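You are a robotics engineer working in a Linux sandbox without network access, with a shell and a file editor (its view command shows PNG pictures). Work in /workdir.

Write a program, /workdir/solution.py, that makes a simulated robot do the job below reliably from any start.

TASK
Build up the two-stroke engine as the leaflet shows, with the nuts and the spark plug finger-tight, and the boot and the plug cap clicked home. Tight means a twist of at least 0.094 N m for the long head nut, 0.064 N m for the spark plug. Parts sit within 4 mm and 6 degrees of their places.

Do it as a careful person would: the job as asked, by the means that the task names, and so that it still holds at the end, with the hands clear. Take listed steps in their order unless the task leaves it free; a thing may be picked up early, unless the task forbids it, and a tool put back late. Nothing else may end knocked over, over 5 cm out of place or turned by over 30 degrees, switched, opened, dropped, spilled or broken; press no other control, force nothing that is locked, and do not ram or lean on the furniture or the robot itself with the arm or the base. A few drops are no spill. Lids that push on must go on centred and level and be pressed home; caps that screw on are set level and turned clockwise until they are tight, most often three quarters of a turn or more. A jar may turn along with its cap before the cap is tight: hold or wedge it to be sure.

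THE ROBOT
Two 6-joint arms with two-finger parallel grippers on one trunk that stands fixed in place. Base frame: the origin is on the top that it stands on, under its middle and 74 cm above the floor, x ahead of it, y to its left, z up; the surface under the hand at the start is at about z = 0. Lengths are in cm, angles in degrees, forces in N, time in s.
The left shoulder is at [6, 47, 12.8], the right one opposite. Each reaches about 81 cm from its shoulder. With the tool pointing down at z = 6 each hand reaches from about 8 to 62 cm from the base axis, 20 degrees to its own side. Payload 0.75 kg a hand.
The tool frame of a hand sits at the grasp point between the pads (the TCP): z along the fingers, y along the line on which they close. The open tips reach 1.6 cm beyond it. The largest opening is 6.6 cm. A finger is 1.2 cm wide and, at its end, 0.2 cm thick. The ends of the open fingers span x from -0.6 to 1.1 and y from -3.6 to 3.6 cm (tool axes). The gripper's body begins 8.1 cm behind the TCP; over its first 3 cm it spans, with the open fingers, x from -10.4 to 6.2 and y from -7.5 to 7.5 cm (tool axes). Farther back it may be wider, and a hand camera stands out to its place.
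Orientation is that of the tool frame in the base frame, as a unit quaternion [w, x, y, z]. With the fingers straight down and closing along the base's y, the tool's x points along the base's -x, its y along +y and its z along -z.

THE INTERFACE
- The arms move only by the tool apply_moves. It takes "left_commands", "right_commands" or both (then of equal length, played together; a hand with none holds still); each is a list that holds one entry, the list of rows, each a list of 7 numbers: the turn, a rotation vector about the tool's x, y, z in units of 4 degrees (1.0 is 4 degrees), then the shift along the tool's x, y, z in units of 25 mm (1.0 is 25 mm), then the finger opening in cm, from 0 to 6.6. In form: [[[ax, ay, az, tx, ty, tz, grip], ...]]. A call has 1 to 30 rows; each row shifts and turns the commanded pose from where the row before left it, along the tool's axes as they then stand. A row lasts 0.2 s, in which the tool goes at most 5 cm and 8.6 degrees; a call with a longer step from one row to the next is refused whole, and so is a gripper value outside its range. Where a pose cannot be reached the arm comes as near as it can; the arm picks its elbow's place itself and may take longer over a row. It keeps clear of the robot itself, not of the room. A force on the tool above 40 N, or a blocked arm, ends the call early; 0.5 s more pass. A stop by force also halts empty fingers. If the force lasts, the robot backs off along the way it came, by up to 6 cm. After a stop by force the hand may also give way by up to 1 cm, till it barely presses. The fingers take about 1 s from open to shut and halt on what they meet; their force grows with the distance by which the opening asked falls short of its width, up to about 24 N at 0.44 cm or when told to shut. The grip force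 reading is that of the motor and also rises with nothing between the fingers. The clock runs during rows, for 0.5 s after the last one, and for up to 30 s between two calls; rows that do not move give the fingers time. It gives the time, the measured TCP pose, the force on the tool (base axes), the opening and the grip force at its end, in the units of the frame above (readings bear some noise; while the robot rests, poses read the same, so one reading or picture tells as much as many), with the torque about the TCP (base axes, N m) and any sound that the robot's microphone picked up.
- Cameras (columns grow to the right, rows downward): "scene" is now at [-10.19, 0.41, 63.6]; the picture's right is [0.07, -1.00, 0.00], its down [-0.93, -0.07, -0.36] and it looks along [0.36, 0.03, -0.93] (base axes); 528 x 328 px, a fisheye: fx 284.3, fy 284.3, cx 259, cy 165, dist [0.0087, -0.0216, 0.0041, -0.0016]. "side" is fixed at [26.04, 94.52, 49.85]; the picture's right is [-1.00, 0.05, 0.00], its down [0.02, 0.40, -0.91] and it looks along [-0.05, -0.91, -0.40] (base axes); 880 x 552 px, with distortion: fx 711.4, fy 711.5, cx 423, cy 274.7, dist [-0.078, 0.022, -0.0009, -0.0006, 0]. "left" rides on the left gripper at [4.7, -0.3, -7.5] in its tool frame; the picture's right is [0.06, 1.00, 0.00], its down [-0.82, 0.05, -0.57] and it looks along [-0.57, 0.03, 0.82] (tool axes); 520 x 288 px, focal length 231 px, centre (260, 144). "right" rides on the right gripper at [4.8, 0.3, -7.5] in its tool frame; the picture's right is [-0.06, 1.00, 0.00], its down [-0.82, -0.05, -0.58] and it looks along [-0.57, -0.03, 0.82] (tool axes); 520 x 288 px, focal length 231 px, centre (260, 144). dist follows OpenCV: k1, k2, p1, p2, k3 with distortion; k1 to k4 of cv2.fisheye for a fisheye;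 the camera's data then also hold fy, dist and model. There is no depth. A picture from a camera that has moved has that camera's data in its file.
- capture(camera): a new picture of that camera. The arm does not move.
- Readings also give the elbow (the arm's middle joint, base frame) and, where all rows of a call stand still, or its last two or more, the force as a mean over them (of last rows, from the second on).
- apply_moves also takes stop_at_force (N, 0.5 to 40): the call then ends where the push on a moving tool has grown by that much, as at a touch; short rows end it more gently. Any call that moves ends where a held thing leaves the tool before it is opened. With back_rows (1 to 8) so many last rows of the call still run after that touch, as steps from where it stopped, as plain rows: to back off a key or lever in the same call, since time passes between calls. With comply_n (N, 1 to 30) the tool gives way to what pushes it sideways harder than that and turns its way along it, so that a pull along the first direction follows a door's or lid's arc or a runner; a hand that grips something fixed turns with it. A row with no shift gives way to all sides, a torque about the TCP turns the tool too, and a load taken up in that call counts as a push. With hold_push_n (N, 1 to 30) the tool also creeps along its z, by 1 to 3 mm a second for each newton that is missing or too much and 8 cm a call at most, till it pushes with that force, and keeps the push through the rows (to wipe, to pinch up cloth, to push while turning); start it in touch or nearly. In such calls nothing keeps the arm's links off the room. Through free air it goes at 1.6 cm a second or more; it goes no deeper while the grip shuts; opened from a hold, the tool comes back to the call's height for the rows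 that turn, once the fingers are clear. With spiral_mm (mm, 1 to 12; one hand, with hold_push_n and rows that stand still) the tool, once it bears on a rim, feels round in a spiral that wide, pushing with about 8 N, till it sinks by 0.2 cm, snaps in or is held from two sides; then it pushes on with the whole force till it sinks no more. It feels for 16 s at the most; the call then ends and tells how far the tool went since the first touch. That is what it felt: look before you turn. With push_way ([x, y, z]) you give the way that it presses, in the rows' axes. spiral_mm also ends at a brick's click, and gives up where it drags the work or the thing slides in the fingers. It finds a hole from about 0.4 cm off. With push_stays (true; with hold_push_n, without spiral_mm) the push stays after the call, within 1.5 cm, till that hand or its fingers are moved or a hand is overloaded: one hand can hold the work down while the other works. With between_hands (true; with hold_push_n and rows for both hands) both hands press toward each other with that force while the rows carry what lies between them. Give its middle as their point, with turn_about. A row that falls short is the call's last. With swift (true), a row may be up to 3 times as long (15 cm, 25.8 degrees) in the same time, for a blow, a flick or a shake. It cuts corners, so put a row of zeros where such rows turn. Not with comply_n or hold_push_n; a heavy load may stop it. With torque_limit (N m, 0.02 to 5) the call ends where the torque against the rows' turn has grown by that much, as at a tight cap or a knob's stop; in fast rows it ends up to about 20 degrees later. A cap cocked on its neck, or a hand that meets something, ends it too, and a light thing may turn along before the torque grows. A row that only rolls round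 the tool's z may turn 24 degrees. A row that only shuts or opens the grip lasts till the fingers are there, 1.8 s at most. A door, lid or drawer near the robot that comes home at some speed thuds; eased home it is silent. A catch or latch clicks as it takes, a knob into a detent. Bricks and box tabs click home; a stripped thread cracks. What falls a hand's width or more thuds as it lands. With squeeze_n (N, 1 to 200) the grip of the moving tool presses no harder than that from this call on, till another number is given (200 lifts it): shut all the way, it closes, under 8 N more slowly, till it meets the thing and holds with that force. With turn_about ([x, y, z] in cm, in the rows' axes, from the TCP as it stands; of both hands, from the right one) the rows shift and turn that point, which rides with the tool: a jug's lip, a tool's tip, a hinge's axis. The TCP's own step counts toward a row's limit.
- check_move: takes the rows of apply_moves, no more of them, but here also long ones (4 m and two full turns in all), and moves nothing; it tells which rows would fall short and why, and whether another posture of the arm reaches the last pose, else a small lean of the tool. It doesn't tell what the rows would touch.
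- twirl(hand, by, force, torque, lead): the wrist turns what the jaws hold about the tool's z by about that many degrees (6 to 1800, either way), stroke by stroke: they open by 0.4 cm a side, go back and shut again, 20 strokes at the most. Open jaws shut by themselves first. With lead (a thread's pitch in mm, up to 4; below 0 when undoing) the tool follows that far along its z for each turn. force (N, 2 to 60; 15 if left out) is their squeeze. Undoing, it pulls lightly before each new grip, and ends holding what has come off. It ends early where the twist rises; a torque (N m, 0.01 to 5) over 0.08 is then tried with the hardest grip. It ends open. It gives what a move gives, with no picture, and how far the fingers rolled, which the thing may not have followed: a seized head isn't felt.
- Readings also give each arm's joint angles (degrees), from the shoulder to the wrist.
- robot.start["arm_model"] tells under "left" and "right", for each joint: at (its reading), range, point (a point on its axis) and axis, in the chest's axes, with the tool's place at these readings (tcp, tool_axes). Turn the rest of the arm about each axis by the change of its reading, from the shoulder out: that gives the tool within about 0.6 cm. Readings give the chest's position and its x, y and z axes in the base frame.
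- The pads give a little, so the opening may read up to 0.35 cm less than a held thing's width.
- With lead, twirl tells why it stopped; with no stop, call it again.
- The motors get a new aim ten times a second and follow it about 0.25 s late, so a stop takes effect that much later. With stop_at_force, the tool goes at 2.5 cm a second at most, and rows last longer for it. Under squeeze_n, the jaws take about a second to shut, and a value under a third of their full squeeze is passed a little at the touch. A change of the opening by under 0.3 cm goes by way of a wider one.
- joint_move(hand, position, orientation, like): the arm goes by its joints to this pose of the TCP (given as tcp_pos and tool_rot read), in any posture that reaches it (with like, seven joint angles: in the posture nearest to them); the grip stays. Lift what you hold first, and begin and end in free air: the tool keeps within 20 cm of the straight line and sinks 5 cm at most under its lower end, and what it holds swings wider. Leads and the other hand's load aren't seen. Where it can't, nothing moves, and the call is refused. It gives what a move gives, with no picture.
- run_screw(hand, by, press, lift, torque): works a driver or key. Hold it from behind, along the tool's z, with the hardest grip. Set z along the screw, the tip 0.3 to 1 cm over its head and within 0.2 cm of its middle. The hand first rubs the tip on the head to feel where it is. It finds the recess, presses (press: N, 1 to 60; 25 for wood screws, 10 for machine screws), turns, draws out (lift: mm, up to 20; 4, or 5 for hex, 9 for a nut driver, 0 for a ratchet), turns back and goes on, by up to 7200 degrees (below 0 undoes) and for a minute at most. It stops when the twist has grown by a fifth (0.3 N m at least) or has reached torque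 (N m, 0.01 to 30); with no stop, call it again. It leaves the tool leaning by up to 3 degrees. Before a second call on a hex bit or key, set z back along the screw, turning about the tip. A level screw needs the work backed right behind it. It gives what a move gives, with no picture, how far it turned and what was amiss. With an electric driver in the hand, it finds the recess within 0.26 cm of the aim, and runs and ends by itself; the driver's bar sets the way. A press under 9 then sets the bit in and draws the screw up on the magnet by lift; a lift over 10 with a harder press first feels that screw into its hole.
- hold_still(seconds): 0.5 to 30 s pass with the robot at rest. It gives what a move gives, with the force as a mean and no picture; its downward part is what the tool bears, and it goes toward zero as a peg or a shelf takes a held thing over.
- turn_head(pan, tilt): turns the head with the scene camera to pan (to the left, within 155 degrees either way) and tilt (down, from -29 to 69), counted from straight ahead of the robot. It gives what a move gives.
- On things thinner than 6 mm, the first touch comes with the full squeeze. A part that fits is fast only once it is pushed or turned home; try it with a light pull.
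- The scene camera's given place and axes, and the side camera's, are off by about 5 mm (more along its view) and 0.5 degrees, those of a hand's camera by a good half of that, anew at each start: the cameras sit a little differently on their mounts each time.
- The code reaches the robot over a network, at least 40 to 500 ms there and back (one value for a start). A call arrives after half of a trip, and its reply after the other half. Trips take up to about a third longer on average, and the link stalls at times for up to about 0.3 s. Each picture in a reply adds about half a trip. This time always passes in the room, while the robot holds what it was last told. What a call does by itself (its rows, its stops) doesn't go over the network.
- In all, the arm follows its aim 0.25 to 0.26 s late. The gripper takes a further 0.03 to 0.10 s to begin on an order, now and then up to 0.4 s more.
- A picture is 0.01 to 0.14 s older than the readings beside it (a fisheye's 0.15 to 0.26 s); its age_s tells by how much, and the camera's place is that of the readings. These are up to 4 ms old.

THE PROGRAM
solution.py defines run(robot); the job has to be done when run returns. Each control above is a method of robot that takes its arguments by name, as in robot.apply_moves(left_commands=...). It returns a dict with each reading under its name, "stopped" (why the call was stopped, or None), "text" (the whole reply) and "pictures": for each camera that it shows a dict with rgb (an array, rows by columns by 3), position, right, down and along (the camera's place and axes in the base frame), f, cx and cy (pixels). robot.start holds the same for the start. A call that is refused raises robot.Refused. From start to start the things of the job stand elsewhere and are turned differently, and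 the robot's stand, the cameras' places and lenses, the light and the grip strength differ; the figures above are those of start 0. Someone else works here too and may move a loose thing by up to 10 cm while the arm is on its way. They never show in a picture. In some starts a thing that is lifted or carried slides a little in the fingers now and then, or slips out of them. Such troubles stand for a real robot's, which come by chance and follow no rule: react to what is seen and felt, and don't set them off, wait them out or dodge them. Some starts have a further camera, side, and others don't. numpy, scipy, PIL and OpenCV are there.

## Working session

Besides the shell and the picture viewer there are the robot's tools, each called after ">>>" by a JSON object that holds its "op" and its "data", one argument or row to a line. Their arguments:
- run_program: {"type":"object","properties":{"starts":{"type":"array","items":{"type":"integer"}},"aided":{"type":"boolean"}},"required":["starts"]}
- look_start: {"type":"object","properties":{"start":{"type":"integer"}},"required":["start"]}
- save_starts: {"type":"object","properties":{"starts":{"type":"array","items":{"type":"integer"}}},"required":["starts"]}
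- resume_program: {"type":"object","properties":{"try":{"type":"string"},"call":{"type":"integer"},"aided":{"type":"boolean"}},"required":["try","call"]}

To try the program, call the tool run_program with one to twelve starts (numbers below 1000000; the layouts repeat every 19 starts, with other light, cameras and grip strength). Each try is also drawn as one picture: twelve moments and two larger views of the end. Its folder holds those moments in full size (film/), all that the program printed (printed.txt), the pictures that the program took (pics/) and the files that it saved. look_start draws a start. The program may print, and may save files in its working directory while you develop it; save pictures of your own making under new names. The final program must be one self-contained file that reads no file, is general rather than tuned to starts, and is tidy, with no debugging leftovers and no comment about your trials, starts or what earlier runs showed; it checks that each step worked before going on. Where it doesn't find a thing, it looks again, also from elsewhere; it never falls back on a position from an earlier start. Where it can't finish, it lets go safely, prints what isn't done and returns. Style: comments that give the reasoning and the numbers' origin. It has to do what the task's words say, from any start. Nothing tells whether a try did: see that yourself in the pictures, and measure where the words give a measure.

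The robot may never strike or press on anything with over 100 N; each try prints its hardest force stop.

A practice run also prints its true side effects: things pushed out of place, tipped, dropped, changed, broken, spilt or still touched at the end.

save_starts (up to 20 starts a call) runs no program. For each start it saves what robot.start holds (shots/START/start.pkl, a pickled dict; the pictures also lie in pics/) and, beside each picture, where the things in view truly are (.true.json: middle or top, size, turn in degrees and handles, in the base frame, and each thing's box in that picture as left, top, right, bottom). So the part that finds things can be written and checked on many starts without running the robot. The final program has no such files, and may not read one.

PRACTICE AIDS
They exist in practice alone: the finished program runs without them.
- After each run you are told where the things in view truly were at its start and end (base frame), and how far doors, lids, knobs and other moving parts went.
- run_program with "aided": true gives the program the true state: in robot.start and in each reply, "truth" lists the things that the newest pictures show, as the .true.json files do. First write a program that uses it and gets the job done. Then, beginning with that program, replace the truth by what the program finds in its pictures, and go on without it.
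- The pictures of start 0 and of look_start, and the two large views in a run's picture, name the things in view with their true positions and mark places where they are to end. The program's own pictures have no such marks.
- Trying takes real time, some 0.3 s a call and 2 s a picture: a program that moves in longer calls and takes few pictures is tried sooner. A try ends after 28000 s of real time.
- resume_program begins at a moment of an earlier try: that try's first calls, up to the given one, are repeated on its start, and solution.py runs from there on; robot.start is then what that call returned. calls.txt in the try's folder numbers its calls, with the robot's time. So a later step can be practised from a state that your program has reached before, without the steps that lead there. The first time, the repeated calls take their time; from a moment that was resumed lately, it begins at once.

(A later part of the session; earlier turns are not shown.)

```bash
cd /workdir; cat src/e_arm.py src/c_things.py
```

```text
# ======================================================================================
# An arm. Its joints stick, so it is steered joint by joint, each aim leading by the friction.
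# ======================================================================================

# From the arm's model: shoulder to elbow (set off by CROOK degrees), on to the wrist, on to the TCP.
UPPER_ARM, CROOK, FOREARM, HAND = 30.594, 11.31, 30.0, 20.0
# The joints' ranges, less a margin and less the stretched elbow and straight wrist.
JOINT_LOW, JOINT_HIGH = np.array([[-170, -99, 28, -168, 12, -169], [170, 66, 170, 168, 122, 169]])
DOWN = np.diag([-1.0, 1, -1])
WIDE = 6.6
PINCH = np.array([0.38, 0, 1.2])    # the middle of the pads' tips, in the tool's frame
STIFFNESS = np.array([3.6, 3.6, 3.2, 0.45, 0.55, 0.31])    # N m for a degree that a joint trails its aim
JITTER = np.array([0.07, 0.09, 0.11, 0.13, 0.13, 0.1])    # degrees by which a joint's short move misses
# What a joint's aim must lead it by, in degrees: four shares of the arm's weight that the motors
# don't bear, six pulls that change with the posture, and six frictions. Each arm learns its own.
DRAG = np.r_[0.2, 0.55, 0.4, -0.08, np.zeros(6), 0.28, 0.45, 0.42, 0.15, 0.15, 0.28]
DRAG_SPREAD = np.r_[0.15, 0.2, 0.15, 0.08, np.full(6, 0.2), 0.08, 0.12, 0.12, 0.07, 0.07, 0.07]


def about(axis, degrees):
    """Rotation matrices about one axis for any number of angles."""
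    K = np.cross(np.eye(3), axis)
    a = np.radians(degrees)[..., None, None]
    return np.eye(3) + np.sin(a) * K + (1 - np.cos(a)) * (K @ K)


def forward(shoulder, q):
    """The tool's poses and the elbow's places for joint angles q (..., 6)."""
    waist = about(Z, q[..., 0])
    elbow = shoulder + UPPER_ARM * (waist @ about(Y, q[..., 1] + CROOK))[..., 2]
    forearm = waist @ about(Y, q[..., 1] + q[..., 2])
    T = np.tile(np.eye(4), (*q.shape[:-1], 1, 1))
    T[..., :3, :3] = forearm @ about(Z, q[..., 3]) @ about(Y, q[..., 4]) @ about(Z, q[..., 5])
    T[..., :3, 3] = elbow + FOREARM * forearm[..., 2] + HAND * T[..., :3, 2]
    return T, elbow


def corner(side, other, opposite):
    """The angle between two sides of a triangle."""
    return np.degrees(np.arccos(np.clip((side ** 2 + other ** 2 - opposite ** 2) / (2 * side * other), -1, 1)))


def inverse(shoulder, T):
    """Joint angles, elbow up, for the tool's poses T (..., 4, 4); out of reach it is stretched."""
    def arc(y, x):
        return np.degrees(np.arctan2(y, x))
    x, y, z = np.moveaxis(T[..., :3, 3] - HAND * T[..., :3, 2] - shoulder, -1, 0)
    reach, lean = np.sqrt(x * x + y * y + z * z), arc(np.hypot(x, y), z)
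    upper, fore = lean - corner(UPPER_ARM, reach, FOREARM) - CROOK, lean + corner(FOREARM, reach, UPPER_ARM)
    M = np.swapaxes(about(Z, arc(y, x)) @ about(Y, fore), -1, -2) @ T[..., :3, :3]
    return np.stack([arc(y, x), upper, fore - upper, arc(M[..., 1, 2], M[..., 0, 2]),
                     arc(np.hypot(M[..., 0, 2], M[..., 1, 2]), M[..., 2, 2]), arc(M[..., 2, 1], -M[..., 2, 0])], -1)


def leeway(q):
    """Degrees to the nearest joint's limit; below zero the angles cannot be taken up."""
    return np.minimum(q - JOINT_LOW, JOINT_HIGH - q).min(-1)


def down(newtons):
    return np.r_[-newtons * Z, 0, 0, 0]


def read_pose(reply, side):
    w, x, y, z = reply[side + "_tool_rot"]
    return pose(reply[side + "_tcp_pos"], Rotation.from_quat([x, y, z, w]).as_matrix())


class Arm:
    def __init__(self, robot, side, belief):
        self.robot, self.side, self.load = robot, side, None
        self.shoulder = np.array([6, 47 if side == "left" else -47, 12.8])
        self.parking = pose((24, self.shoulder[1], 31), DOWN)    # above everything, out of the other's way
        # The true hand is off its readings by a constant error in each joint, a shift of the
        # base, and a small rest that changes with the posture. The camera sits a little off, too.
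        self.errors = Unknown(belief, np.zeros(6), 1.8 ** 2 * np.eye(6))
        self.base = Unknown(belief, np.eye(4), spread(0.25, 0.03))
        self.rest = Unknown(belief, np.zeros(6), spread(0.05, 0.12))
        self.lens = View(robot.start["pictures"][side])
        self.mount = Unknown(belief, inv(read_pose(robot.start, side)) @ self.lens.T, spread(0.3, 0.35))
        self.unknowns = [self.errors, self.base, self.rest, self.mount]
        self.drag, self.drag_doubt = DRAG.copy(), np.diag(DRAG_SPREAD ** 2)
        self.q, self.grip, self.barred = None, WIDE, []    # barred: aims that the robot would not take up
        self.note(robot.start)
        self.aim, self.adrift = self.q, True

    def note(self, reply):
        """Take the joint angles from a reply; the TCP's reading is the finer one and trims them."""
        self.reply, self.width = reply, reply[self.side + "_grip_width"]
        heard = re.findall(r"\b(snap|pop)\b", reply["text"].partition("heard:")[2]) if self.load else ()
        for sound in heard:
            self.load.clicked = sound == "snap"
        q = np.delete(reply[self.side + "_joint angles"], 2)
        if self.side == "left":
            q = q * (-1, 1, 1, -1, 1, -1)
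        T = forward(self.shoulder, q)[0]
        weights = 1 / np.array([0.015] * 3 + [0.06] * 3)
        J, gap = self.jacobian(q, np.zeros(3)) * weights[:, None], offset(read_pose(reply, self.side), T) * weights
        q = q + np.linalg.solve(J.T @ J + np.eye(6) / 0.04 ** 2, J.T @ gap)
        if self.q is not None:
            keep = np.exp(-length(q - self.q) / 25)
            self.rest.value = self.rest.value * keep
            self.rest.loosen((1 - keep ** 2) * spread(0.05, 0.12), keep)
            keep = np.r_[np.ones(4), np.full(6, 0.99 * keep ** 0.4), np.ones(6)]
            self.drag = self.drag * keep
            self.drag_doubt = self.drag_doubt * np.outer(keep, keep) + np.diag((1 - keep ** 2) * DRAG_SPREAD ** 2)
        self.q = q

    def jacobian(self, q, point):
        """The nudge of a point of the tool for one degree of each joint."""
        T = forward(self.shoulder, q + np.vstack([np.zeros(6), 1e-4 * np.eye(6)]))[0] @ pose(point)
        return np.array([slight(moved, T[0]) for moved in T[1:]]).T / 1e-4

    def tool(self):
        """The true pose of the tool, as far as it is known."""
        return nudged(self.base.value @ forward(self.shoulder, self.q + self.errors.value)[0], self.rest.value)

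    def camera(self):
        return self.tool() @ self.mount.value

    def joints(self, T):
        """The readings at which the tool truly has the pose or poses T."""
        T = np.array(T)
        T[..., :3, 3] -= self.rest.value[:3]
        T[..., :3, :3] = turn(-self.rest.value[3:]) @ T[..., :3, :3]
        return inverse(self.shoulder, inv(self.base.value) @ T) - self.errors.value

    def within_reach(self, T):
        """The pose or poses T, tipped about the pinch toward the shoulder as far as the elbow needs."""
        reach = (UPPER_ARM + FOREARM) * np.cos(np.radians(JOINT_LOW[2] + 4 + self.errors.value[2] - CROOK) / 2)
        T, away = T @ pose(PINCH), T[..., :3, 3] - place(self.base.value, self.shoulder)
        now = corner(1, 1, length(unit(away) - T[..., :3, 2]))
        tips = np.maximum(now - corner(length(away), HAND, reach), 0)[..., None] * unit(np.cross(T[..., :3, 2], away))
        T[..., :3, :3] = Rotation.from_rotvec(tips, degrees=True).as_matrix() @ T[..., :3, :3]
        return T @ pose(-PINCH)

    def send(self, aims, **options):
        """Play one row for each aim, more where a step is too long. False if a torque limit ended it."""
        rows, longest = [], np.array([4.6, 8]) * (3 if options.get("swift") else 1)
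        for aim in aims:
            for parts in itertools.count(1):
                T = forward(self.shoulder, np.linspace(self.aim, aim, parts + 1))[0]
                steps = [(step[:3, 3], rotvec(step)) for step in np.linalg.inv(T[:-1]) @ T[1:]]
                if (length(steps) < longest).all():
                    break
            rows += [[*map(float, spin / 4), *map(float, shift / 2.5), float(self.grip)] for shift, spin in steps]
            self.aim = aim
        for i in range(0, len(rows), 30):
            reply = self.robot.apply_moves(**{self.side + "_commands": [rows[i:i + 30]]}, **options)
            self.note(reply)
            if reply["stopped"] or "short by" in reply["text"]:
                # The robot has put its aim somewhere near the hand, we don't know just where.
                self.aim, self.adrift = self.q, True
                if "torque_limit" in options and "torque" in str(reply["stopped"]):
                    return False
                self.barred += [aims[-1]] * ("short by" in reply["text"])
                raise Trouble(f"the {self.side} arm stopped: {reply['stopped'] or 'out of reach'}")
        return True

    def sync(self):
        """In free air, a joint move to where the hand is makes its aim known again."""
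        aim = self.q + self.lead(self.q)
        T = forward(self.shoulder, aim)[0]
        x, y, z, w = Rotation.from_matrix(T[:3, :3]).as_quat().tolist()
        try:
            self.note(self.robot.joint_move(hand=self.side, position=T[:3, 3].tolist(), orientation=[w, x, y, z],
                                            like=list(self.reply[self.side + "_joint angles"])))
        except self.robot.Refused:
            return    # too near something; the next occasion will do
        self.aim, self.adrift = aim, False

    def drag_terms(self, q, way):
        """The factors of the drag's entries for each joint, at q and moving that way (-1, 0 or 1)."""
        T, elbow = forward(self.shoulder, q + np.vstack([np.zeros(6), 1e-3 * np.eye(6)]))
        heights = np.c_[elbow[:, 2] / 30, (T[:, 2, 3] - HAND * T[:, 2, 2]) / 30, T[:, 2, 2], T[:, 2, 0]]
        levers = (heights[1:] - heights[0]) / np.radians(1e-3)
        levers[:3, 2:] *= STIFFNESS[4] / STIFFNESS[1]
        return np.c_[levers, np.eye(6), np.diag(way)]

    def lead(self, q, way=np.zeros(6), push=np.zeros(6)):
        """How far the aims must lead q for the hand to bear its load and give a push (N and N m)."""
        wrench = np.r_[(push[:3] + (self.load.weight if self.load else 0) * Z) * np.degrees(0.01), push[3:]]
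        return self.drag_terms(q, way) @ self.drag + wrench @ self.jacobian(q, PINCH) / STIFFNESS

    def follow(self, path, push=None, **options):
        """Take the joints through path, a row for each entry, and end with no lead for friction
        left, so that they do not creep on. With no push it is free air, where a miss teaches the drag."""
        steps = np.diff(path, axis=0, prepend=[self.q])
        if np.abs(steps).max() > 35:
            raise Trouble(f"the {self.side} wrist would have to flip")
        ways = np.sign(steps) * (np.abs(steps) > 0.003)
        wrench = np.zeros(6) if push is None else np.asarray(push, float)
        aims = [q + self.lead(q, way, wrench) for q, way in zip(path, ways)]
        done = self.send([*aims, aims[-1], path[-1] + self.lead(path[-1], push=wrench)], **options)
        if done and push is None:
            moved = ways[-1] != 0
            A, miss = self.drag_terms(self.q, ways[-1])[moved], (aims[-1] - self.q - self.lead(self.q, ways[-1]))[moved]
            gain = self.drag_doubt @ A.T @ np.linalg.inv(A @ self.drag_doubt @ A.T + 0.15 ** 2 * np.eye(len(A)))
            self.drag, self.drag_doubt = self.drag + gain @ np.clip(miss, -0.7, 0.7), self.drag_doubt - gain @ A @ self.drag_doubt
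        return done

    def line(self, T, speed=1.0, **options):
        """Move the tool straight to T by speed cm a row, slowing at the end."""
        here = self.tool()
        d = offset(T, here)
        count = 1 + int(1.5 * max(length(d[:3]), length(d[3:]) / 4) / speed)
        shares = np.sin(np.linspace(0, np.pi / 2, count + 1)[1:])
        return self.follow(self.joints(many_nudged(here, np.outer(shares, d))), **options)

    def gap(self, T, point):
        return offset(T @ pose(point), self.tool() @ pose(point))

    def step(self, T, point, tolerance, **options):
        """Move a point of the tool, and its axes, toward where they are in T. tolerance holds six
        lengths and angles that count alike. Every joint that moves ends a little off, so only those
        move that are expected to do more good than harm. False if there are none."""
        gap = self.gap(T, point) / tolerance
        J = self.jacobian(self.q + self.errors.value, point) / np.array(tolerance)[:, None]
        best, change = gap @ gap - 0.5, None
        for chosen in list(itertools.product((0, 1), repeat=6))[1:]:
            turns = np.linalg.lstsq(J * chosen, gap, rcond=None)[0]
            loss = ((gap - J @ turns) ** 2).sum() + ((JITTER * J * chosen) ** 2).sum()
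            if loss < best and np.abs(turns).max() < 10:
                best, change = loss, turns * chosen
        return change is not None and self.follow([self.q + 0.6 * change, self.q + change], **options)

    def settle(self, T, point, tolerance, tries=6):
        """Take steps till the point is within tolerance or none would help. Returns the gap left."""
        for _ in range(tries):
            if np.abs(self.gap(T, point) / tolerance).max() < 1 or not self.step(T, point, tolerance):
                break
        return self.gap(T, point)

    def jaws(self, opening, **options):
        self.grip = float(np.clip(opening, 0, WIDE))
        return self.send([self.aim] * 2, **options)


# ======================================================================================
# The things, measured from close pictures. A part's frame has its origin under its middle and
# the base frame's axes when the part sits in its place; the engine's is on the table under the bore.
# ======================================================================================

STUDS = [(2.1, 2.5), (-2.1, -2.5), (2.1, -2.5), (-2.1, 2.5)]    # crosswise, the order for the nuts
MAT_LOW, MAT_HIGH = np.array([-12, -38, 0]), np.array([14, 38, 0.9])
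DECK, STUD_TOP, INLET = 11.2, 22.05, (0, 8.4, 8.57)
PEGS = (-17.5, -22.5, -27.5, -32.5)


def crankcase():
    case = dict(paint="grey", axis=0, sides=32)
    solids = [box(-6.5, 6.5, -11, 11, 0.9, 1.58, "blue"), box(-2.94, 2.94, -3.5, 3.5, 8, DECK, "grey"),
              rod(4.44, -3.55, 3.55, at=(0, 6.16), **case), rod(3.82, -5.52, -3.68, at=(0, 6.16), **case),
              rod(2.86, -3.2, 3.2, at=(-7.18, 4.96), **case), rod(1.91, 12.37, 15.9, "grey", sides=32),
              rod(2.07, DECK - 0.1, DECK + 0.01, "grey", sides=32),
              rod(0.8, DECK, 12.4, "grey", edged=False), rod(1.2, 3.5, 5.6, at=(0, 6.16), edged=False, **case)]
    # The inlet block is four walls round the pocket's floor.
    solids += [box(x0, x1, y0, y1, 1.58, top, "grey") for x0, x1, y0, y1, top in (
        (-2.36, 2.36, 3, 7.08, INLET[2]), (-2.36, 2.36, 9.73, 10.77, INLET[2]), (-1.53, 1.53, 7.08, 9.73, 5.9),
        (-2.36, -1.53, 7.08, 9.73, INLET[2]), (1.53, 2.36, 7.08, 9.73, INLET[2]))]
    solids += [rod(0.28, DECK, STUD_TOP, "grey", at, sides=16) for at in STUDS]
    solids += [rod(0.64, 1.58, 2.07, "grey", (x, y), sides=12) for x in (-5.2, 5.2) for y in (-9.7, 9.7)]
    return Shape(solids, 0.2)


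def bench():
    """The mat, and on it the crankcase's stops and the wooden holders and pegs."""
    solids = [box(*np.c_[MAT_LOW, MAT_HIGH].flat, "mat"), rod(1.3, 0.9, 2.3, "wood", (6.5, -29), bores=[(6.5, -29, 0.7)]),
              rod(0.45, 0.9, 1.25, "wood", (6.5, -34.5), sides=12)]
    for s in (-1, 1):
        solids += [box(6.62 * s, 8.07 * s, -5, 5, 0.9, 1.55, "wood"), box(-3.5, 3.5, 11.13 * s, 12.6 * s, 0.9, 1.55, "wood"),
                   box(-7.7, -4.3, 20 + 1.5 * s, 20 + 2.1 * s, 0.9, 3.4, "wood")]
        solids += [box(x - 1.05, x + 1.05, 30 + 2.4 * s, 30 + 3.2 * s, 0.9, 1.9, "wood") for x in (-6, 5.5)]
    for y in PEGS:
        solids += [rod(r, 0.9, top, "wood", (x, y), sides=12) for r, top, x in ((0.5, 1.8, -7.5), (0.24, 2.2, -7.5), (0.22, 1.25, -1.5))]
    return Shape(solids, 0.3)


def leaflet():
    """An A3 card that leans back by 30 degrees on its stand; its origin is at the lower edge."""
    face = [(x, y, z) for y in (-21.2, 21.2) for x, z in ((0, 0.18), (15.24, 26.3), (15.26, 26.29), (0.02, 0.17))]
    return Shape([Solid(face, "grey"), box(0.3, 17, -21.2, 21.2, 0, 0.2, "grey", edged=False),
                  Solid([(x, y, z) for y in (-21, 21) for x, z in ((0.5, 0.1), (17, 0.1), (13, 21))], "grey", edged=False)], 0.4)


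def holes(bore, stud):
    return [(0, 0, bore)] + [(x, y, stud) for x, y in STUDS]


def barrel():
    def stub(r, y0, y1):
        return Solid([(x, y, z) for x, z in ring(r, 24, 0, 2.03) for y in (y0, y1)], "grey")
    solids = [plate(5.8, 6.8, 0.6, 6.2, 6.6, "grey", bores=holes(2.02, 0.36)), plate(5.8, 6.8, 0.6, 0, 0.6, "grey"),
              stub(1.29, -3, -6.23), stub(1.53, -6.23, -6.8)]
    for i in range(6):
        fin = plate(5.8, 10.4, 0.9, 5.38 - 0.84 * i, 5.68 - 0.84 * i, "grey")
        # The three lower fins stop short of the exhaust stub.
        solids.append(fin if i < 3 else Solid(fin.points + np.outer(fin.points[:, 1] < 0, 1.8 * Y), "grey"))
    return Shape(solids + [box(-2.4, 2.4, -2.9, 2.9, 0.3, 6.15, "grey", edged=False)], 0.2)


def head():
    bores = holes(0.72, 0.37)
    solids = [plate(5.75, 10.35, 0.75, 0, 1.1, "grey"), rod(1.14, 1.1, 2.8, "grey", bores=bores[:1])]
    solids += [rod(0.8, 1.1, 2.8, "grey", bore[:2], bores=[bore]) for bore in bores[1:]]
    fins = [(-2.72, 2.72, y) for y in (1.35, 3.69, 4.34, 4.98)] + [(-1.4, 1.4, 2.5), (0.9, 2.72, 0.45), (-2.72, -0.9, 0.45)]
    return Shape(solids + [box(x0, x1, s * y - 0.12, s * y + 0.12, 1.1, 2.7, "grey") for x0, x1, y in fins for s in (-1, 1)], 0.2)


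def reed():
    corners = list(itertools.product((-1, 1), repeat=2))
    wedge = [(1.36 * x, half * y, z) for x, y in corners for half, z in ((1.15, 2.45), (1.15, 1.83), (0.2, 0))]
    flange = [((2.19 - bevel) * x, (2.29 - bevel) * y, z) for x, y in corners
              for bevel, z in ((0.14, 2.45), (0, 2.59), (0, 3.44), (0.14, 3.58))]
    return Shape([Solid(flange, "blue"), Solid(wedge, "blue"), lathe([(1.1, 3.58), (1.1, 4.64), (0.92, 4.8)], "blue"),
                  rod(0.79, 4.79, 4.805, "grey")], 0.15)


def boot():
    return Shape([rod(1.6, 0, 3.2, "grey", bores=[(0, 0, 1.15)]), rod(1.68, 0.38, 1.12, "grey", bores=[(0, 0, 1.6)])], 0.15)


def plug():
    return Shape([lathe([(0.56, 0), (0.65, 0.17), (0.65, 1.21)], "grey"), rod(0.94, 1.21, 1.4, "grey"), rod(0.765, 1.4, 1.755, "grey"),
                  rod(0.905, 1.755, 2.765, "grey", sides=6), rod(0.547, 2.765, 5.8, "grey"), rod(0.27, 5.8, 6.7, "grey")], 0.1)


def cap():
    dome = [(0.92 * np.cos(a), 4.35 + np.sin(a)) for a in np.radians([0, 25, 50, 75])]
    return Shape([lathe([(0.92, 0)] + dome, "red")], 0.1)


def finger(side):
    """A finger in the tool's frame with the jaws shut. Its pad toes in by 6 degrees, so that the
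    tip pinches first. Only the long edges near the tip are sharp enough to fit."""
    def section(z):
        return [(x, side * y, z) for x in (-0.11 - 0.36 * (1.6 - z), 0.87 + 0.197 * (1.6 - z))
                for y in (-0.018 + 0.1007 * (1.6 - z), 0.15 + 0.4515 * (1.6 - z))]
    shape = Shape([Solid(section(1.6) + section(-3.2), "grey"),
                   box(-2.6, 2.65, 0.4 * side, 2.9 * side, -6.2, -4.2, "grey", edged=False),
                   Solid(section(-3.1) + section(-4.5), "grey", edged=False)], 0.1)
    x, y, z = np.abs(shape.edge[:, 0] - 0.38), np.abs(shape.edge[:, 1]), shape.edge[:, 2]
    outer = y > 0.1 + 0.3 * (1.6 - z)
    shape.length = shape.length * (z > -2.2) * ((z > 1.55) | (x > 0.4) & (outer == (shape.edge[:, 0] > 0.38)))
    return shape


TABLE = np.array([33, 59])    # how far the table surely goes on from the engine
SMALL = 4.1    # the radius of a shape up to which its size in a picture tells little of its distance
CRANKCASE, BENCH, LEAFLET, FINGERS = crankcase(), bench(), leaflet(), {side: finger(side) for side in (-1, 1)}
HOLDERS = Shape(BENCH.solids[1:], 5)
SHAPES = {"reed block": reed(), "boot": boot(), "barrel": barrel(), "head": head(), "spark plug": plug(), "plug cap": cap(),
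          "green gasket": Shape([plate(5.8, 7.0, 0.6, 0, 0.16, "green", bores=holes(2.12, 0.41))], 0.15),
          "copper gasket": Shape([plate(5.8, 6.6, 0.6, 0, 0.16, "copper", bores=holes(2.12, 0.41))], 0.15),
          "washer": Shape([rod(0.745, 0, 0.28, "brass", sides=32, bores=[(0, 0, 0.34)])], 0.08),
          "nut": Shape([rod(0.735, 0, 2.2, "grey", sides=6, bores=[(0, 0, 0.32)]),
                        lathe([(0.735, 2.2), (0.66, 2.28)], "grey", sides=6)], 0.08)}
STUB = Shape(SHAPES["barrel"].solids[2:4], 0.2)
WEIGHTS = {"barrel": 4.0, "head": 2.0, "reed block": 0.4, "spark plug": 0.4}    # N; the others are slight
# Where the mat's holders would have the gaskets and the washers. The other parts lie anywhere;
# they are looked for from big to small, since a small shape fits into any big patch.
HELD_READY = [("green gasket", (-6, 30, 1.9)), ("copper gasket", (5.5, 30, 1.9))] + [("washer", (-7.5, y, 1.8)) for y in PEGS]
SCATTERED = ["barrel", "head", "reed block", "plug cap", "boot", "spark plug", "nut", "nut", "nut", "nut"]


@dataclass
class Kind:
    """How a part is gripped and built in."""
    on: str              # what it goes onto
    seat: tuple          # its origin there, in that thing's frame
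    grips: list          # heights on its axis, each with its width and the directions for the jaws to close in
    turns: object        # the turns about its axis under which it looks the same
    entry: float         # how far over its seat it first meets what it goes onto
    let_go: float        # how far over its seat it is let go, or sits before it is pressed or screwed
    play: float          # how far it may be off sideways as it enters
    clicks: bool = False
    pitch: float = 0
    tight: float = 0     # N m, as the task asks


ROUND, HEX, TWO_WAYS = range(0, 360, 15), range(0, 360, 60), (0, 180)
# The gaskets are let go early because the hand's body would meet the studs, the washers
# because the fingertips would meet the fins. The plug's hexagon ends up out of reach between the nuts.
KINDS = {
    "reed block": Kind("crankcase", (0, 8.4, 6.25), [(3.0, 4.3, TWO_WAYS), (3.0, 4.5, (90, 270))], TWO_WAYS, 2.35, 0.1, 0.15),
    "boot": Kind("reed block", (0, 0, 3.67), [(1.9, 3.2, ROUND)], ROUND, 0.95, 0.2, 0.1, clicks=True),
    "green gasket": Kind("crankcase", (0, 0, DECK), [(0.08, 5.8, TWO_WAYS)], TWO_WAYS, 10.85, 3, 0.11),
    "barrel": Kind("crankcase", (0, 0, 11.37), [(5.3, 5.8, TWO_WAYS)], (0,), 10.65, 0, 0.07),
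    "copper gasket": Kind("crankcase", (0, 0, 17.97), [(0.08, 5.8, TWO_WAYS)], TWO_WAYS, 4.05, 1, 0.11),
    "head": Kind("crankcase", (0, 0, 18.14), [(0.85, 5.75, TWO_WAYS)], TWO_WAYS, 3.85, 0, 0.07),
    "washer": Kind("crankcase", (0, 0, 20.95), [(0.14, 1.49, ROUND)], ROUND, 1.05, 0.5, 0.045),
    "nut": Kind("crankcase", (0, 0, 21.25), [(1.1, 1.29, range(30, 360, 60)), (1.1, 1.49, HEX)], HEX, 0.8, 0.6, 0.05,
                pitch=0.1, tight=0.094),
    "spark plug": Kind("head", (0, 0, 1.6), [(3.8, 1.08, ROUND)], HEX, 1.2, 0.45, 0.08, pitch=0.125, tight=0.064),
    "plug cap": Kind("spark plug", (0, 0, 2.91), [(3.0, 1.84, ROUND)], ROUND, 3.8, 0.2, 0.08, clicks=True)}
```

```bash
cd /workdir; cat src/h_parts.py src/d_belief.py
```

```text
# ======================================================================================
# Finding the parts: whatever differs in colour from the table and the mat is tried against
# each part's silhouettes in each way that it can lie, and the best are fitted by their edges.
# ======================================================================================

def hue(rgb):
    """Colour without brightness. It is a logarithm, so a camera's colour cast only shifts it."""
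    logs = np.log(np.asarray(rgb, np.float32) + 8)
    return logs - logs.mean(-1, keepdims=True)


# The things' hues, less that of grey.
PAINTS = {paint: np.float32([red, -red - blue, blue]) for paint, (red, blue) in {
    "grey": (0, 0), "blue": (-0.34, 0.37), "red": (0.74, -0.46), "green": (-0.17, -0.05), "copper": (0.42, -0.46),
    "brass": (0.25, -0.39), "wood": (0.2, -0.23), "mat": (-0.16, 0.07)}.items()}


@functools.cache
def ways_to_lie(name):
    """The distinct rotations, but for a turn about the vertical, in which a part can lie, each
    with the degrees that it takes to tip it over. Standing as in the engine comes first."""
    faces = []
    for normal, tip in sorted(SHAPES[name].faces(), key=lambda face: face[0][2] > -0.999):
        if tip > 3 and all(angle(turn(yaw * Z) @ normal, other) > 12 for other, _ in faces for yaw in KINDS[name].turns):
            faces.append((normal, tip))
    return [(swing(normal, -Z), tip) for normal, tip in faces]


def lying(scene, shape, R, at):
    """The pose in which a shape turned by R has its middle over at and touches the mat or table."""
    T = pose(at, R) @ pose(-shape.middle)
    return raised(T, scene.floor(at) - place(T, shape.points)[:, 2].min())


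class Finder:
    """Looks for parts in some views, where they show things that aren't known yet."""

    def __init__(self, scene, views):
        self.scene, self.views, self.hue, self.odd = scene, views, {}, {}
        self.doubts = []    # places that need a closer look, each with the part that was taken to be there
        for view in views:
            view.T = scene.bench.T @ view.on_bench
            self.odd[view] = np.ones(view.size[::-1], np.float32)
            for shape, T in view.fingers:
                self.odd[view] *= 1 - cv2.dilate(view.cover(shape, T), None, iterations=3)
        self.explain(HOLDERS, scene.bench.T)
        self.explain(MAST, np.eye(4))
        for arm in scene.arms:
            self.explain(ARM_BASE, pose(arm.shoulder * (1, 1, 0)))
        scattered = [t for t in scene.things if t.name in SCATTERED and not t.built_in]
        for thing in scene.things:
            if thing not in (scene.bench, *scattered):
                self.explain(thing.shape, thing.T)
        for view in views:
            self.compare(view)
        for thing in scattered:
            # Where the bare table shows in place of a part, the part has been moved.
            pixels = np.concatenate([self.odd[v][v.cover(thing.shape, inv(v.T) @ thing.T) > 0] for v in views])
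            if pixels.sum() < -0.6 * len(pixels) - 30:
                say('  gone',thing.name,pixels.mean())
                scene.things.remove(thing)
            else:
                self.explain(thing.shape, thing.T)

    def compare(self, view):
        """Rate each pixel: 1 where it is unlike the mat or table that it should show, -1 where it
        is like it, and 0 where there is no telling. Each picture gives its own usual colours."""
        rays = view.rays(np.stack(np.meshgrid(*map(np.arange, view.size)), -1)) @ view.on_bench[:3, :3].T
        low, high = (view.on_bench[:2, 3] + rays[..., :2] * (view.on_bench[2, 3] - z) / np.maximum(-rays[..., 2:], 1e-3)
                     for z in (0, MAT_HIGH[2]))
        on_mat = [((p > MAT_LOW[:2]) & (p < MAT_HIGH[:2])).all(-1) for p in (low, high)]
        rgb = cv2.GaussianBlur(view.rgb.astype(np.float32), (0, 0), 0.7)
        hues, light, odd, cast = hue(rgb), rgb.mean(2), np.zeros_like(self.odd[view]), 0
        for paint, area in (("mat", on_mat[1]), ("wood", (np.abs(low) < TABLE).all(-1) & ~on_mat[0] & ~on_mat[1])):
            area = (cv2.erode(area.astype(np.uint8), None) > 0) & (self.odd[view] > 0)
            if area.sum() > 500:
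                usual, bright = np.median(hues[area], 0), np.median(light[area])
                cast = usual - PAINTS[paint]
                away = length(hues[area] - usual) / length(PAINTS[paint])
                # Steel mirrors the colour of what it stands on, but darker than its surroundings.
                around = cv2.medianBlur(np.where(area, light, bright).astype(np.uint8), 41)[area] + 1.0
                # Wood grain and stains stray a third of the way to grey, and a fifth in brightness.
                odd[area] = np.max([(away - 0.5) / 0.2, (0.73 - light[area] / around) / 0.1,
                                    (0.35 - light[area] / bright) / 0.1], 0).clip(-1, 1)
        self.hue[view], self.odd[view] = (np.nonzero(odd > 0), hues[odd > 0] - cast), odd

    def explain(self, shape, T):
        for view in self.views:
            self.odd[view] *= 1 - cv2.dilate(view.cover(shape, inv(view.T) @ T), None, iterations=2)

    def seeds(self, odd, radius, count):
        """Places where all views agree that there is something about so big."""
        spacing = 0.4
        p = table_points(self.scene, spacing)[0]
        shape, filled = (len(np.unique(p[:, 0])), -1), 0
        for height in (0, 0.7, 1.4):
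            votes = np.zeros((2, len(p)))
            for view in self.views:
                Q = place(inv(view.T), p + height * Z)
                vote = sample(odd[view], view.project(Q))[:, 0] * (Q[:, 2] > 1) * np.minimum(1, 40 / length(Q))
                votes += vote.clip(0), -vote.clip(None, 0)
            filled = filled + np.clip((votes[0] - 1.5 * votes[1] - 0.6) / (votes.sum(0) + 0.5), 0, 1)
        filled = cv2.GaussianBlur(filled.reshape(shape), (0, 0), 0.35 * radius / spacing)
        peaks = (filled == cv2.dilate(filled, None, iterations=int(0.8 * radius / spacing) + 1)) & (filled > 0.15)
        return p[peaks.ravel()][np.argsort(-filled[peaks])[:count]]

    def best_views(self, at, radius):
        """Up to five views that show the place large and from different sides."""
        points, merit, chosen = at + np.array([(x, y, 0.5) for x, y in ring(radius / 2, 8)]), {}, []
        for view in self.views:
            lines = sight_lines(self.scene, view, view.T, view.fingers, points, 90, 0.35)
            merit[view] = lines.any(1).mean() ** 2 / length(at - view.T[:3, 3])
        while len(chosen) < 5 and max(merit.values()) > 0.004:
            chosen.append(max(merit, key=merit.get))
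            for view in merit:
                merit[view] *= min(1, 0.4 + angle(view.T[:3, 3] - at, chosen[-1].T[:3, 3] - at) / 40) * (view not in chosen)
        return chosen

    def silhouettes(self, name, odd, at, views):
        """Poses near at, for each way to lie and each turn, with the cm2 of odd pixels that each
        accounts for, less those of the usual ones that it would hide. The best come first."""
        shape, half, poses = SHAPES[name], 14, []
        # Only a look at its end tells which way up a nut stands; that is left till it is gripped.
        for R in (R for R, _ in ways_to_lie(name) if name != "nut" or R[2, 2] > -0.9):
            yaws = range(0, 360 // len(KINDS[name].turns) if abs(R[2, 2]) > 0.999 else 360, 15)
            poses += [lying(self.scene, shape, turn(yaw * Z) @ R, at) for yaw in yaws]
        steps = np.linspace(-1, 1, 13) * (0.5 * shape.radius + 0.5)
        shifts = np.array([(x, y, self.scene.floor(at + (x, y, 0)) - self.scene.floor(at)) for x in steps for y in steps])
        areas, grid = 0, np.stack(np.meshgrid(*[np.arange(-half, half + 1)] * 2), -1).reshape(-1, 2)
        for view in views:
            # The silhouettes are drawn small, in cells of so many pixels.
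            C, middle = inv(view.T), at + 0.6 * shape.radius * Z
            centre, Q = view.project(place(C, middle)), place(C, middle)
            cell = 1.25 * shape.radius / half * view.f[0] / Q[2]
            masks = np.zeros((len(poses), 2 * half + 1, 2 * half + 1), np.float32)
            for solid in shape.solids:
                corners = (view.project(np.array([place(C @ T, solid.points) for T in poses])) - centre) / cell + half
                for mask, points in zip(masks, np.int32(8 * corners)):
                    cv2.fillConvexPoly(mask, cv2.convexHull(points), 1, shift=3)
            windows = sample(cv2.GaussianBlur(odd[view], (0, 0), 0.4 * cell), view.project(place(C, middle + shifts))[:, None] + cell * grid)
            areas = areas + masks.reshape(len(poses), -1) @ windows[..., 0].T * (cell * length(Q) / view.f[0]) ** 2 / len(views)
        return sorted(((area.max(), pose(shifts[area.argmax()]) @ T) for area, T in zip(areas, poses)), key=lambda entry: -entry[0])

    def fit(self, shape, T, views):
        """Fit a shape by its edges, starting from T. Returns the share of them found, and the pose."""
        scene, points = self.scene, place(T, shape.skin(0.5))
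        others = [(t.shape, t.T) for t in scene.things if t is not scene.bench
                  and length(t.middle - T[:3, 3]) < 2 * t.shape.radius + 6] + [(HOLDERS, scene.bench.T)]
        # On the mat's edge, or against something else, a part may be tilted.
        uneven = np.ptp([scene.floor(points + d) for d in 0.8 * np.array([X, -X, Y, -Y])]) > 0 or any(
            cKDTree(place(To, other.skin(0.5))).query(points)[0].min() < 0.6 for other, To in others)
        doubt = spread(0.25 + 0.05 * shape.radius, 9 if uneven else 1.5, 0.5 if uneven else 0.1, 8)
        doubt = pivoted(doubt, T[:3, :3] @ shape.middle)
        rough, information = Outlines(views, shape, T, others, 70), np.linalg.inv(doubt)
        starts = search(lambda d, blur: rough.score(many_nudged(T, d), blur), doubt, 1200 if uneven else 400, 2, (2, 1.2, 0.7))
        fine = Outlines(views, shape, nudged(T, starts[0]), others, 250)
        fits = [nudged(T, refine(fine, T, d, information, (2, 1.5))[0]) for d in starts]
        return max(((float(fine.score(fit, 0.7)), fit) for fit in fits), key=lambda entry: entry[0])

    def painted(self, view, paint):
        """The view's ratings, with the odd pixels of another paint counting against."""
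        odd, (pixels, hues) = self.odd[view].copy(), self.hue[view]
        gaps = {other: length(hues - PAINTS[other]) for other in PAINTS}
        own = np.min([gaps[like] for like in ((paint, "wood", "mat") if paint == "grey" else (paint,))], 0)
        odd[pixels] *= np.where(own < np.min(list(gaps.values()), 0) + 0.1, 1, -0.3)
        return odd

    def best_pose(self, name, poses, views):
        """Fit the best two turns of each way to lie. Returns the best fit's merit and pose."""
        tried = []
        for area, T in poses:
            alike = [other for _, _, other in tried if angle(T[2, :3], other[2, :3]) < 10]
            if area > 0.7 * poses[0][0] and len(alike) < 2 + (name == "barrel") and len(tried) < 9 and all(
                    min(length(rotvec(other[:3, :3] @ turn(yaw * Z) @ T[:3, :3].T)) for yaw in KINDS[name].turns) > 35
                    and (T[2, 2] ** 2 > 0.5 or angle(T[:3, 2], other[:3, 2]) > 35) for other in alike):
                score, fit = self.fit(SHAPES[name], T, views)
                # Parts are seldom upside down, and some look nearly the same that way.
                tried.append((score + 0.2 * (area / poses[0][0] - 1) + 0.05 * min(fit[2, 2], 0), fit, T))
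        return max(tried, key=lambda entry: entry[0])[:2]

    def find(self, name, count):
        """Up to so many parts of that name, which are added to the scene."""
        shape, candidates, fits, things = SHAPES[name], [], [], []
        odd = {view: self.painted(view, shape.solids[0].paint) for view in self.views}
        usual = ConvexHull(shape.points).area / 4    # a convex body's mean silhouette
        for at in self.seeds(odd, shape.radius, count + 3):
            views = self.best_views(at, shape.radius)
            if len(views) > 1:
                candidates.append((self.silhouettes(name, odd, at, views), views))
        for poses, views in sorted(candidates, key=lambda entry: -entry[0][0][0]):
            fill = min(poses[0][0] / usual, 1)
            if fill > 0.15 and sum(merit > 0.3 + 0.3 * fill for merit, *_ in fits) < count:
                score, T = self.best_pose(name, poses, views)
                fits.append((score + 0.3 * fill * (score > 0.1), T, sum(length((v.T - T)[:3, 3]) < 27 for v in views) > 1))
                say('  seed',name,place(T,shape.middle),'tilt',round(angle(T[:3,2],Z)),len(views),'fill %.2f score %.2f'%(fill,score),fits[-1][2])
        for merit, T, close in sorted(fits, key=lambda entry: -entry[0]):
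            # Two things cannot be in one place.
            taken = any(t.shape.holds(place(inv(t.T) @ T, shape.middle)) for t in self.scene.things if t is not self.scene.bench)
            if len(things) < count and not taken:
                if merit > 0.3:
                    things.append(self.scene.add(name, shape, T, pivoted(spread(0.2, 3, 0.07, 4), T[:3, :3] @ shape.middle)))
                    self.explain(shape, T)
                # A clear find has a merit of 0.55 to 0.9; what doesn't stand upright is easily misread.
                if not close and (merit < 0.55 or T[2, 2] < 0.9):
                    self.doubts.append((place(T, shape.middle), things[-1] if merit > 0.3 else None))
        return things


def find_parts(scene, views, name=None):
    """Find those of the scattered parts that aren't known, and one of the given name, looking
    closer wherever there is doubt. Returns the views with the closer ones added."""
    for last in (False, False, False, True):
        finder = Finder(scene, views)
        missing = Counter(SCATTERED) - Counter(t.name for t in scene.things)
        if name and not loose_parts(scene, name):
            missing[name] = max(missing[name], 1)
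        for entry in missing.items():
            finder.find(*entry)
        if last or not finder.doubts:
            return views
        for at, _ in sorted(finder.doubts, key=lambda doubt: doubt[0][1]):
            views = survey(scene, at + np.c_[ring(1.5, 6), np.zeros(6)], views, 2, 18, 2)
        scene.things = [t for t in scene.things if t not in [thing for _, thing in finder.doubts]]


def loose_parts(scene, name):
    return [t for t in scene.things if t.name == name and not t.built_in]


def take_stock(scene):
    """Find the engine, calibrate both arms on it and find the parts."""
    for arm in scene.arms:
        arm.sync()
        arm.line(arm.parking, 4)
    views = [find_engine(scene)]
    # These are only expected; like all parts they are looked at before they are gripped.
    for name, at in HELD_READY:
        scene.add(name, SHAPES[name], scene.bench.T @ pose(at), spread(0.3, 0.5, 0.05, 2))
    for arm in scene.arms:
        views += calibrate(scene, arm)
    scene.margin = 2.5
    points, free = table_points(scene, 3.0)
    find_parts(scene, survey(scene, points[free], views))


def seek(scene, name, near=None):
    """Look afresh for a part: round the place near first, then all over the table, at last from lower down."""
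    (points, free), views = table_points(scene, 2.5), []
    for radius, distance, most in ((14, 30, 4), (np.inf, 33, 9), (np.inf, 23, 16))[near is None:]:
        around = free if near is None else free & (length((points - near)[:, :2]) < radius)
        views = survey(scene, points[around], views, 3, distance, most) if around.any() else views
        views = find_parts(scene, views, name) if views else views
        if loose_parts(scene, name):
            return
    raise Trouble("it is nowhere to be seen")


def make_out(scene, arm, part, slack, enough, earlier=()):
    """Look at a part from where the arm is and, if that doesn't bear it out, from two more sides
    than in the earlier views. Returns the view that does, or None."""
    rim = np.c_[ring(part.shape.high[0], 6), np.zeros(6)] + part.middle
    rim[:, 2] = place(part.T, part.shape.points)[:, 2].max() + 0.2
    wanted = {part: pivoted(slack, part.T[:3, :3] @ part.shape.middle)}
    for view in itertools.chain([scene.look(arm, wanted)] if arm else [], tour(scene, rim, earlier, 2 + len(earlier), 20, 2, wanted)):
        say('  make_out',part.name,round(view.scores[part],2),part.middle,tru(part))
        if view.scores[part] > enough:
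            return view
    return None


def find_stub(scene, barrel):
    """But for its exhaust stub the barrel looks the same turned half round. Look at the end where the
    stub should be and, failing that, at the other one, and leave the barrel's pose as fits best."""
    scores = []
    for _ in range(2):
        scores.append(0)
        for view in tour(scene, place(barrel.T, [(x, -7, z) for x, z in ring(1, 6, 0, 2.3)]), (), 2, 22, 2, {barrel: None}):
            C = inv(view.T)
            outline = Outline(view, STUB, C @ barrel.T, view.fingers + [(t.shape, C @ t.T) for t in scene.things])
            scores[-1] = max(scores[-1], outline.score(C @ barrel.T, 0.7) * (outline.weight.sum() > 60))
            say('  stub',scores,outline.weight.sum(),bearing(barrel.T[:,0]),tru(barrel))
            # Where the stub is, a third to a half of its outline shows; the bare end gives under a fifth.
            if scores[-1] > 0.28:
                return
        barrel.value = spun(barrel.T, 180)
    barrel.value = spun(barrel.T, 180 * (scores[1] > scores[0]))


def right_way_round(view, nut):
    """A nut is open at one end only. If the view shows an end, see whether it has a dark hole
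    in its middle, and turn the nut's pose round if that is not as believed."""
    line = unit(place(inv(nut.T), view.T[:3, 3]) - nut.shape.middle)
    if abs(line[2]) > 0.5:
        end = nut.shape.high[2] * (line[2] > 0)
        rings = [view.project(place(inv(view.T) @ nut.T, np.c_[ring(r), np.full(24, end)])) for r in (0.15, 0.48)]
        inner, outer = (np.median(sample(np.float32(view.rgb), uv)) for uv in rings)
        say('  nut end',line[2].round(2),inner,outer)
        if (inner < 0.7 * outer) == (line[2] > 0):
            nut.value = nut.T @ pose(2 * nut.shape.middle, turn(180 * X))


def look_into(scene, nut):
    """Look at one end of a lying nut, from as low and as straight on as an arm can."""
    rooms = [Room(scene, arm, alone=True) for arm in scene.arms]
    for (aside, tilt), distance, end, room in itertools.product(
            ((0, 30), (20, 30), (-20, 30), (0, 15), (35, 35), (-35, 35), (0, -75)), (16, 23), (0, 180), rooms):
        arm, T = room.arm, viewpoint(nut.middle, bearing(nut.T[:, 2]) + end + aside, tilt, distance)
        q = arm.joints(T)
        if (leeway(q) > 3 and room.clearance(q[None], WIDE)[0] > 1.5
                and sight_lines(scene, arm.lens, T @ arm.mount.value, [], nut.middle[None], 30, 0).any()):
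            view = scene.try_look(arm, T, {nut: pivoted(spread(0.3, 3, 0.1, 8), nut.T[:3, :3] @ nut.shape.middle)})
            say('  look_into',view and view.scores[nut],nut.middle,nut.T[:3,2],tru(nut))
            if view and view.scores[nut] > 0.25:
                return right_way_round(view, nut)


# ======================================================================================
# What is known: one Kalman filter over the things' poses and the arms' and cameras' errors.
# ======================================================================================

def spread(shift, tilt, rise=None, yaw=None):
    """The covariance of a nudge from its deviations; those along and about z may differ."""
    return np.diag([shift, shift, shift if rise is None else rise, tilt, tilt, tilt if yaw is None else yaw]) ** 2.0


def pivoted(covariance, lever):
    """The same doubt, with the turns about the point that lies lever away from the origin."""
    A = np.eye(6)
    A[:3, 3:] = np.radians(np.cross(np.eye(3), lever))
    return A @ covariance @ A.T


class Unknown:
    """A pose, or six joint angles, with its six rows in the filter."""

    def __init__(self, belief, value, covariance):
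        self.belief, self.rows = belief, np.arange(6) + len(belief.covariance)
        belief.covariance = np.pad(belief.covariance, (0, 6))
        belief.unknowns.append(self)
        self.reset(value, covariance)

    @property
    def covariance(self):
        return self.belief.covariance[np.ix_(self.rows, self.rows)]

    def reset(self, value, covariance):
        self.value = value
        self.loosen(covariance, keep=0)

    def loosen(self, covariance, keep=1.0):
        """Add doubt, after scaling the old error by keep."""
        self.belief.covariance[self.rows] *= keep
        self.belief.covariance[:, self.rows] *= keep
        self.belief.covariance[np.ix_(self.rows, self.rows)] += covariance

    def shifted(self, d):
        return self.value + d if self.value.ndim == 1 else nudged(self.value, d)


class Belief:
    def __init__(self):
        self.unknowns, self.covariance = [], np.zeros((0, 0))

    def linear(self, chain, unknowns):
        """The pose chain(), its change with the unknowns that it depends on, and its covariance."""
        T, J = chain(), np.zeros((6, len(self.covariance)))
        for unknown in unknowns:
            value = unknown.value
            for row, d in zip(unknown.rows, 1e-4 * np.eye(6)):
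                unknown.value = unknown.shifted(d)
                J[:, row] = slight(chain(), T) / 1e-4
                unknown.value = value
        return T, J, J @ self.covariance @ J.T

    def learn(self, chain, unknowns, d, H):
        """Take in a fit which found chain() to be nudged by d, with the information H in all."""
        T0, J, covariance = self.linear(chain, unknowns)
        gained, values = H - np.linalg.inv(covariance), [u.value for u in self.unknowns]
        change, reached = np.zeros(len(self.covariance)), np.zeros(6)
        # The first errors are some degrees, too much for one linear step.
        for _ in range(1 + 2 * (np.abs(d).max() > 0.3)):
            if change.any():
                T, J, covariance = self.linear(chain, unknowns)
                reached = offset(T, T0)
            gain = self.covariance @ J.T @ np.linalg.inv(np.eye(6) + gained @ covariance)
            change = gain @ (H @ d - gained @ (reached - J @ change))
            for unknown, value in zip(self.unknowns, values):
                unknown.value = value
                unknown.value = unknown.shifted(change[unknown.rows])
        self.covariance = self.covariance - gain @ gained @ J @ self.covariance
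        self.covariance = (self.covariance + self.covariance.T) / 2


class Thing(Unknown):
    """A thing with its pose: in the base frame, or in the tool's frame while a hand holds it."""

    def __init__(self, belief, name, shape, T, covariance):
        super().__init__(belief, T, covariance)
        self.name, self.shape, self.weight = name, shape, WEIGHTS.get(name, 0.1)
        self.hand, self.built_in, self.clicked = None, False, False
        self.turned = 0           # degrees that it has been screwed in
        self.made_sure = False    # whether it has just been seen from close by

    @property
    def T(self):
        return self.hand.tool() @ self.value if self.hand else self.value

    @property
    def middle(self):
        return place(self.T, self.shape.middle)
```

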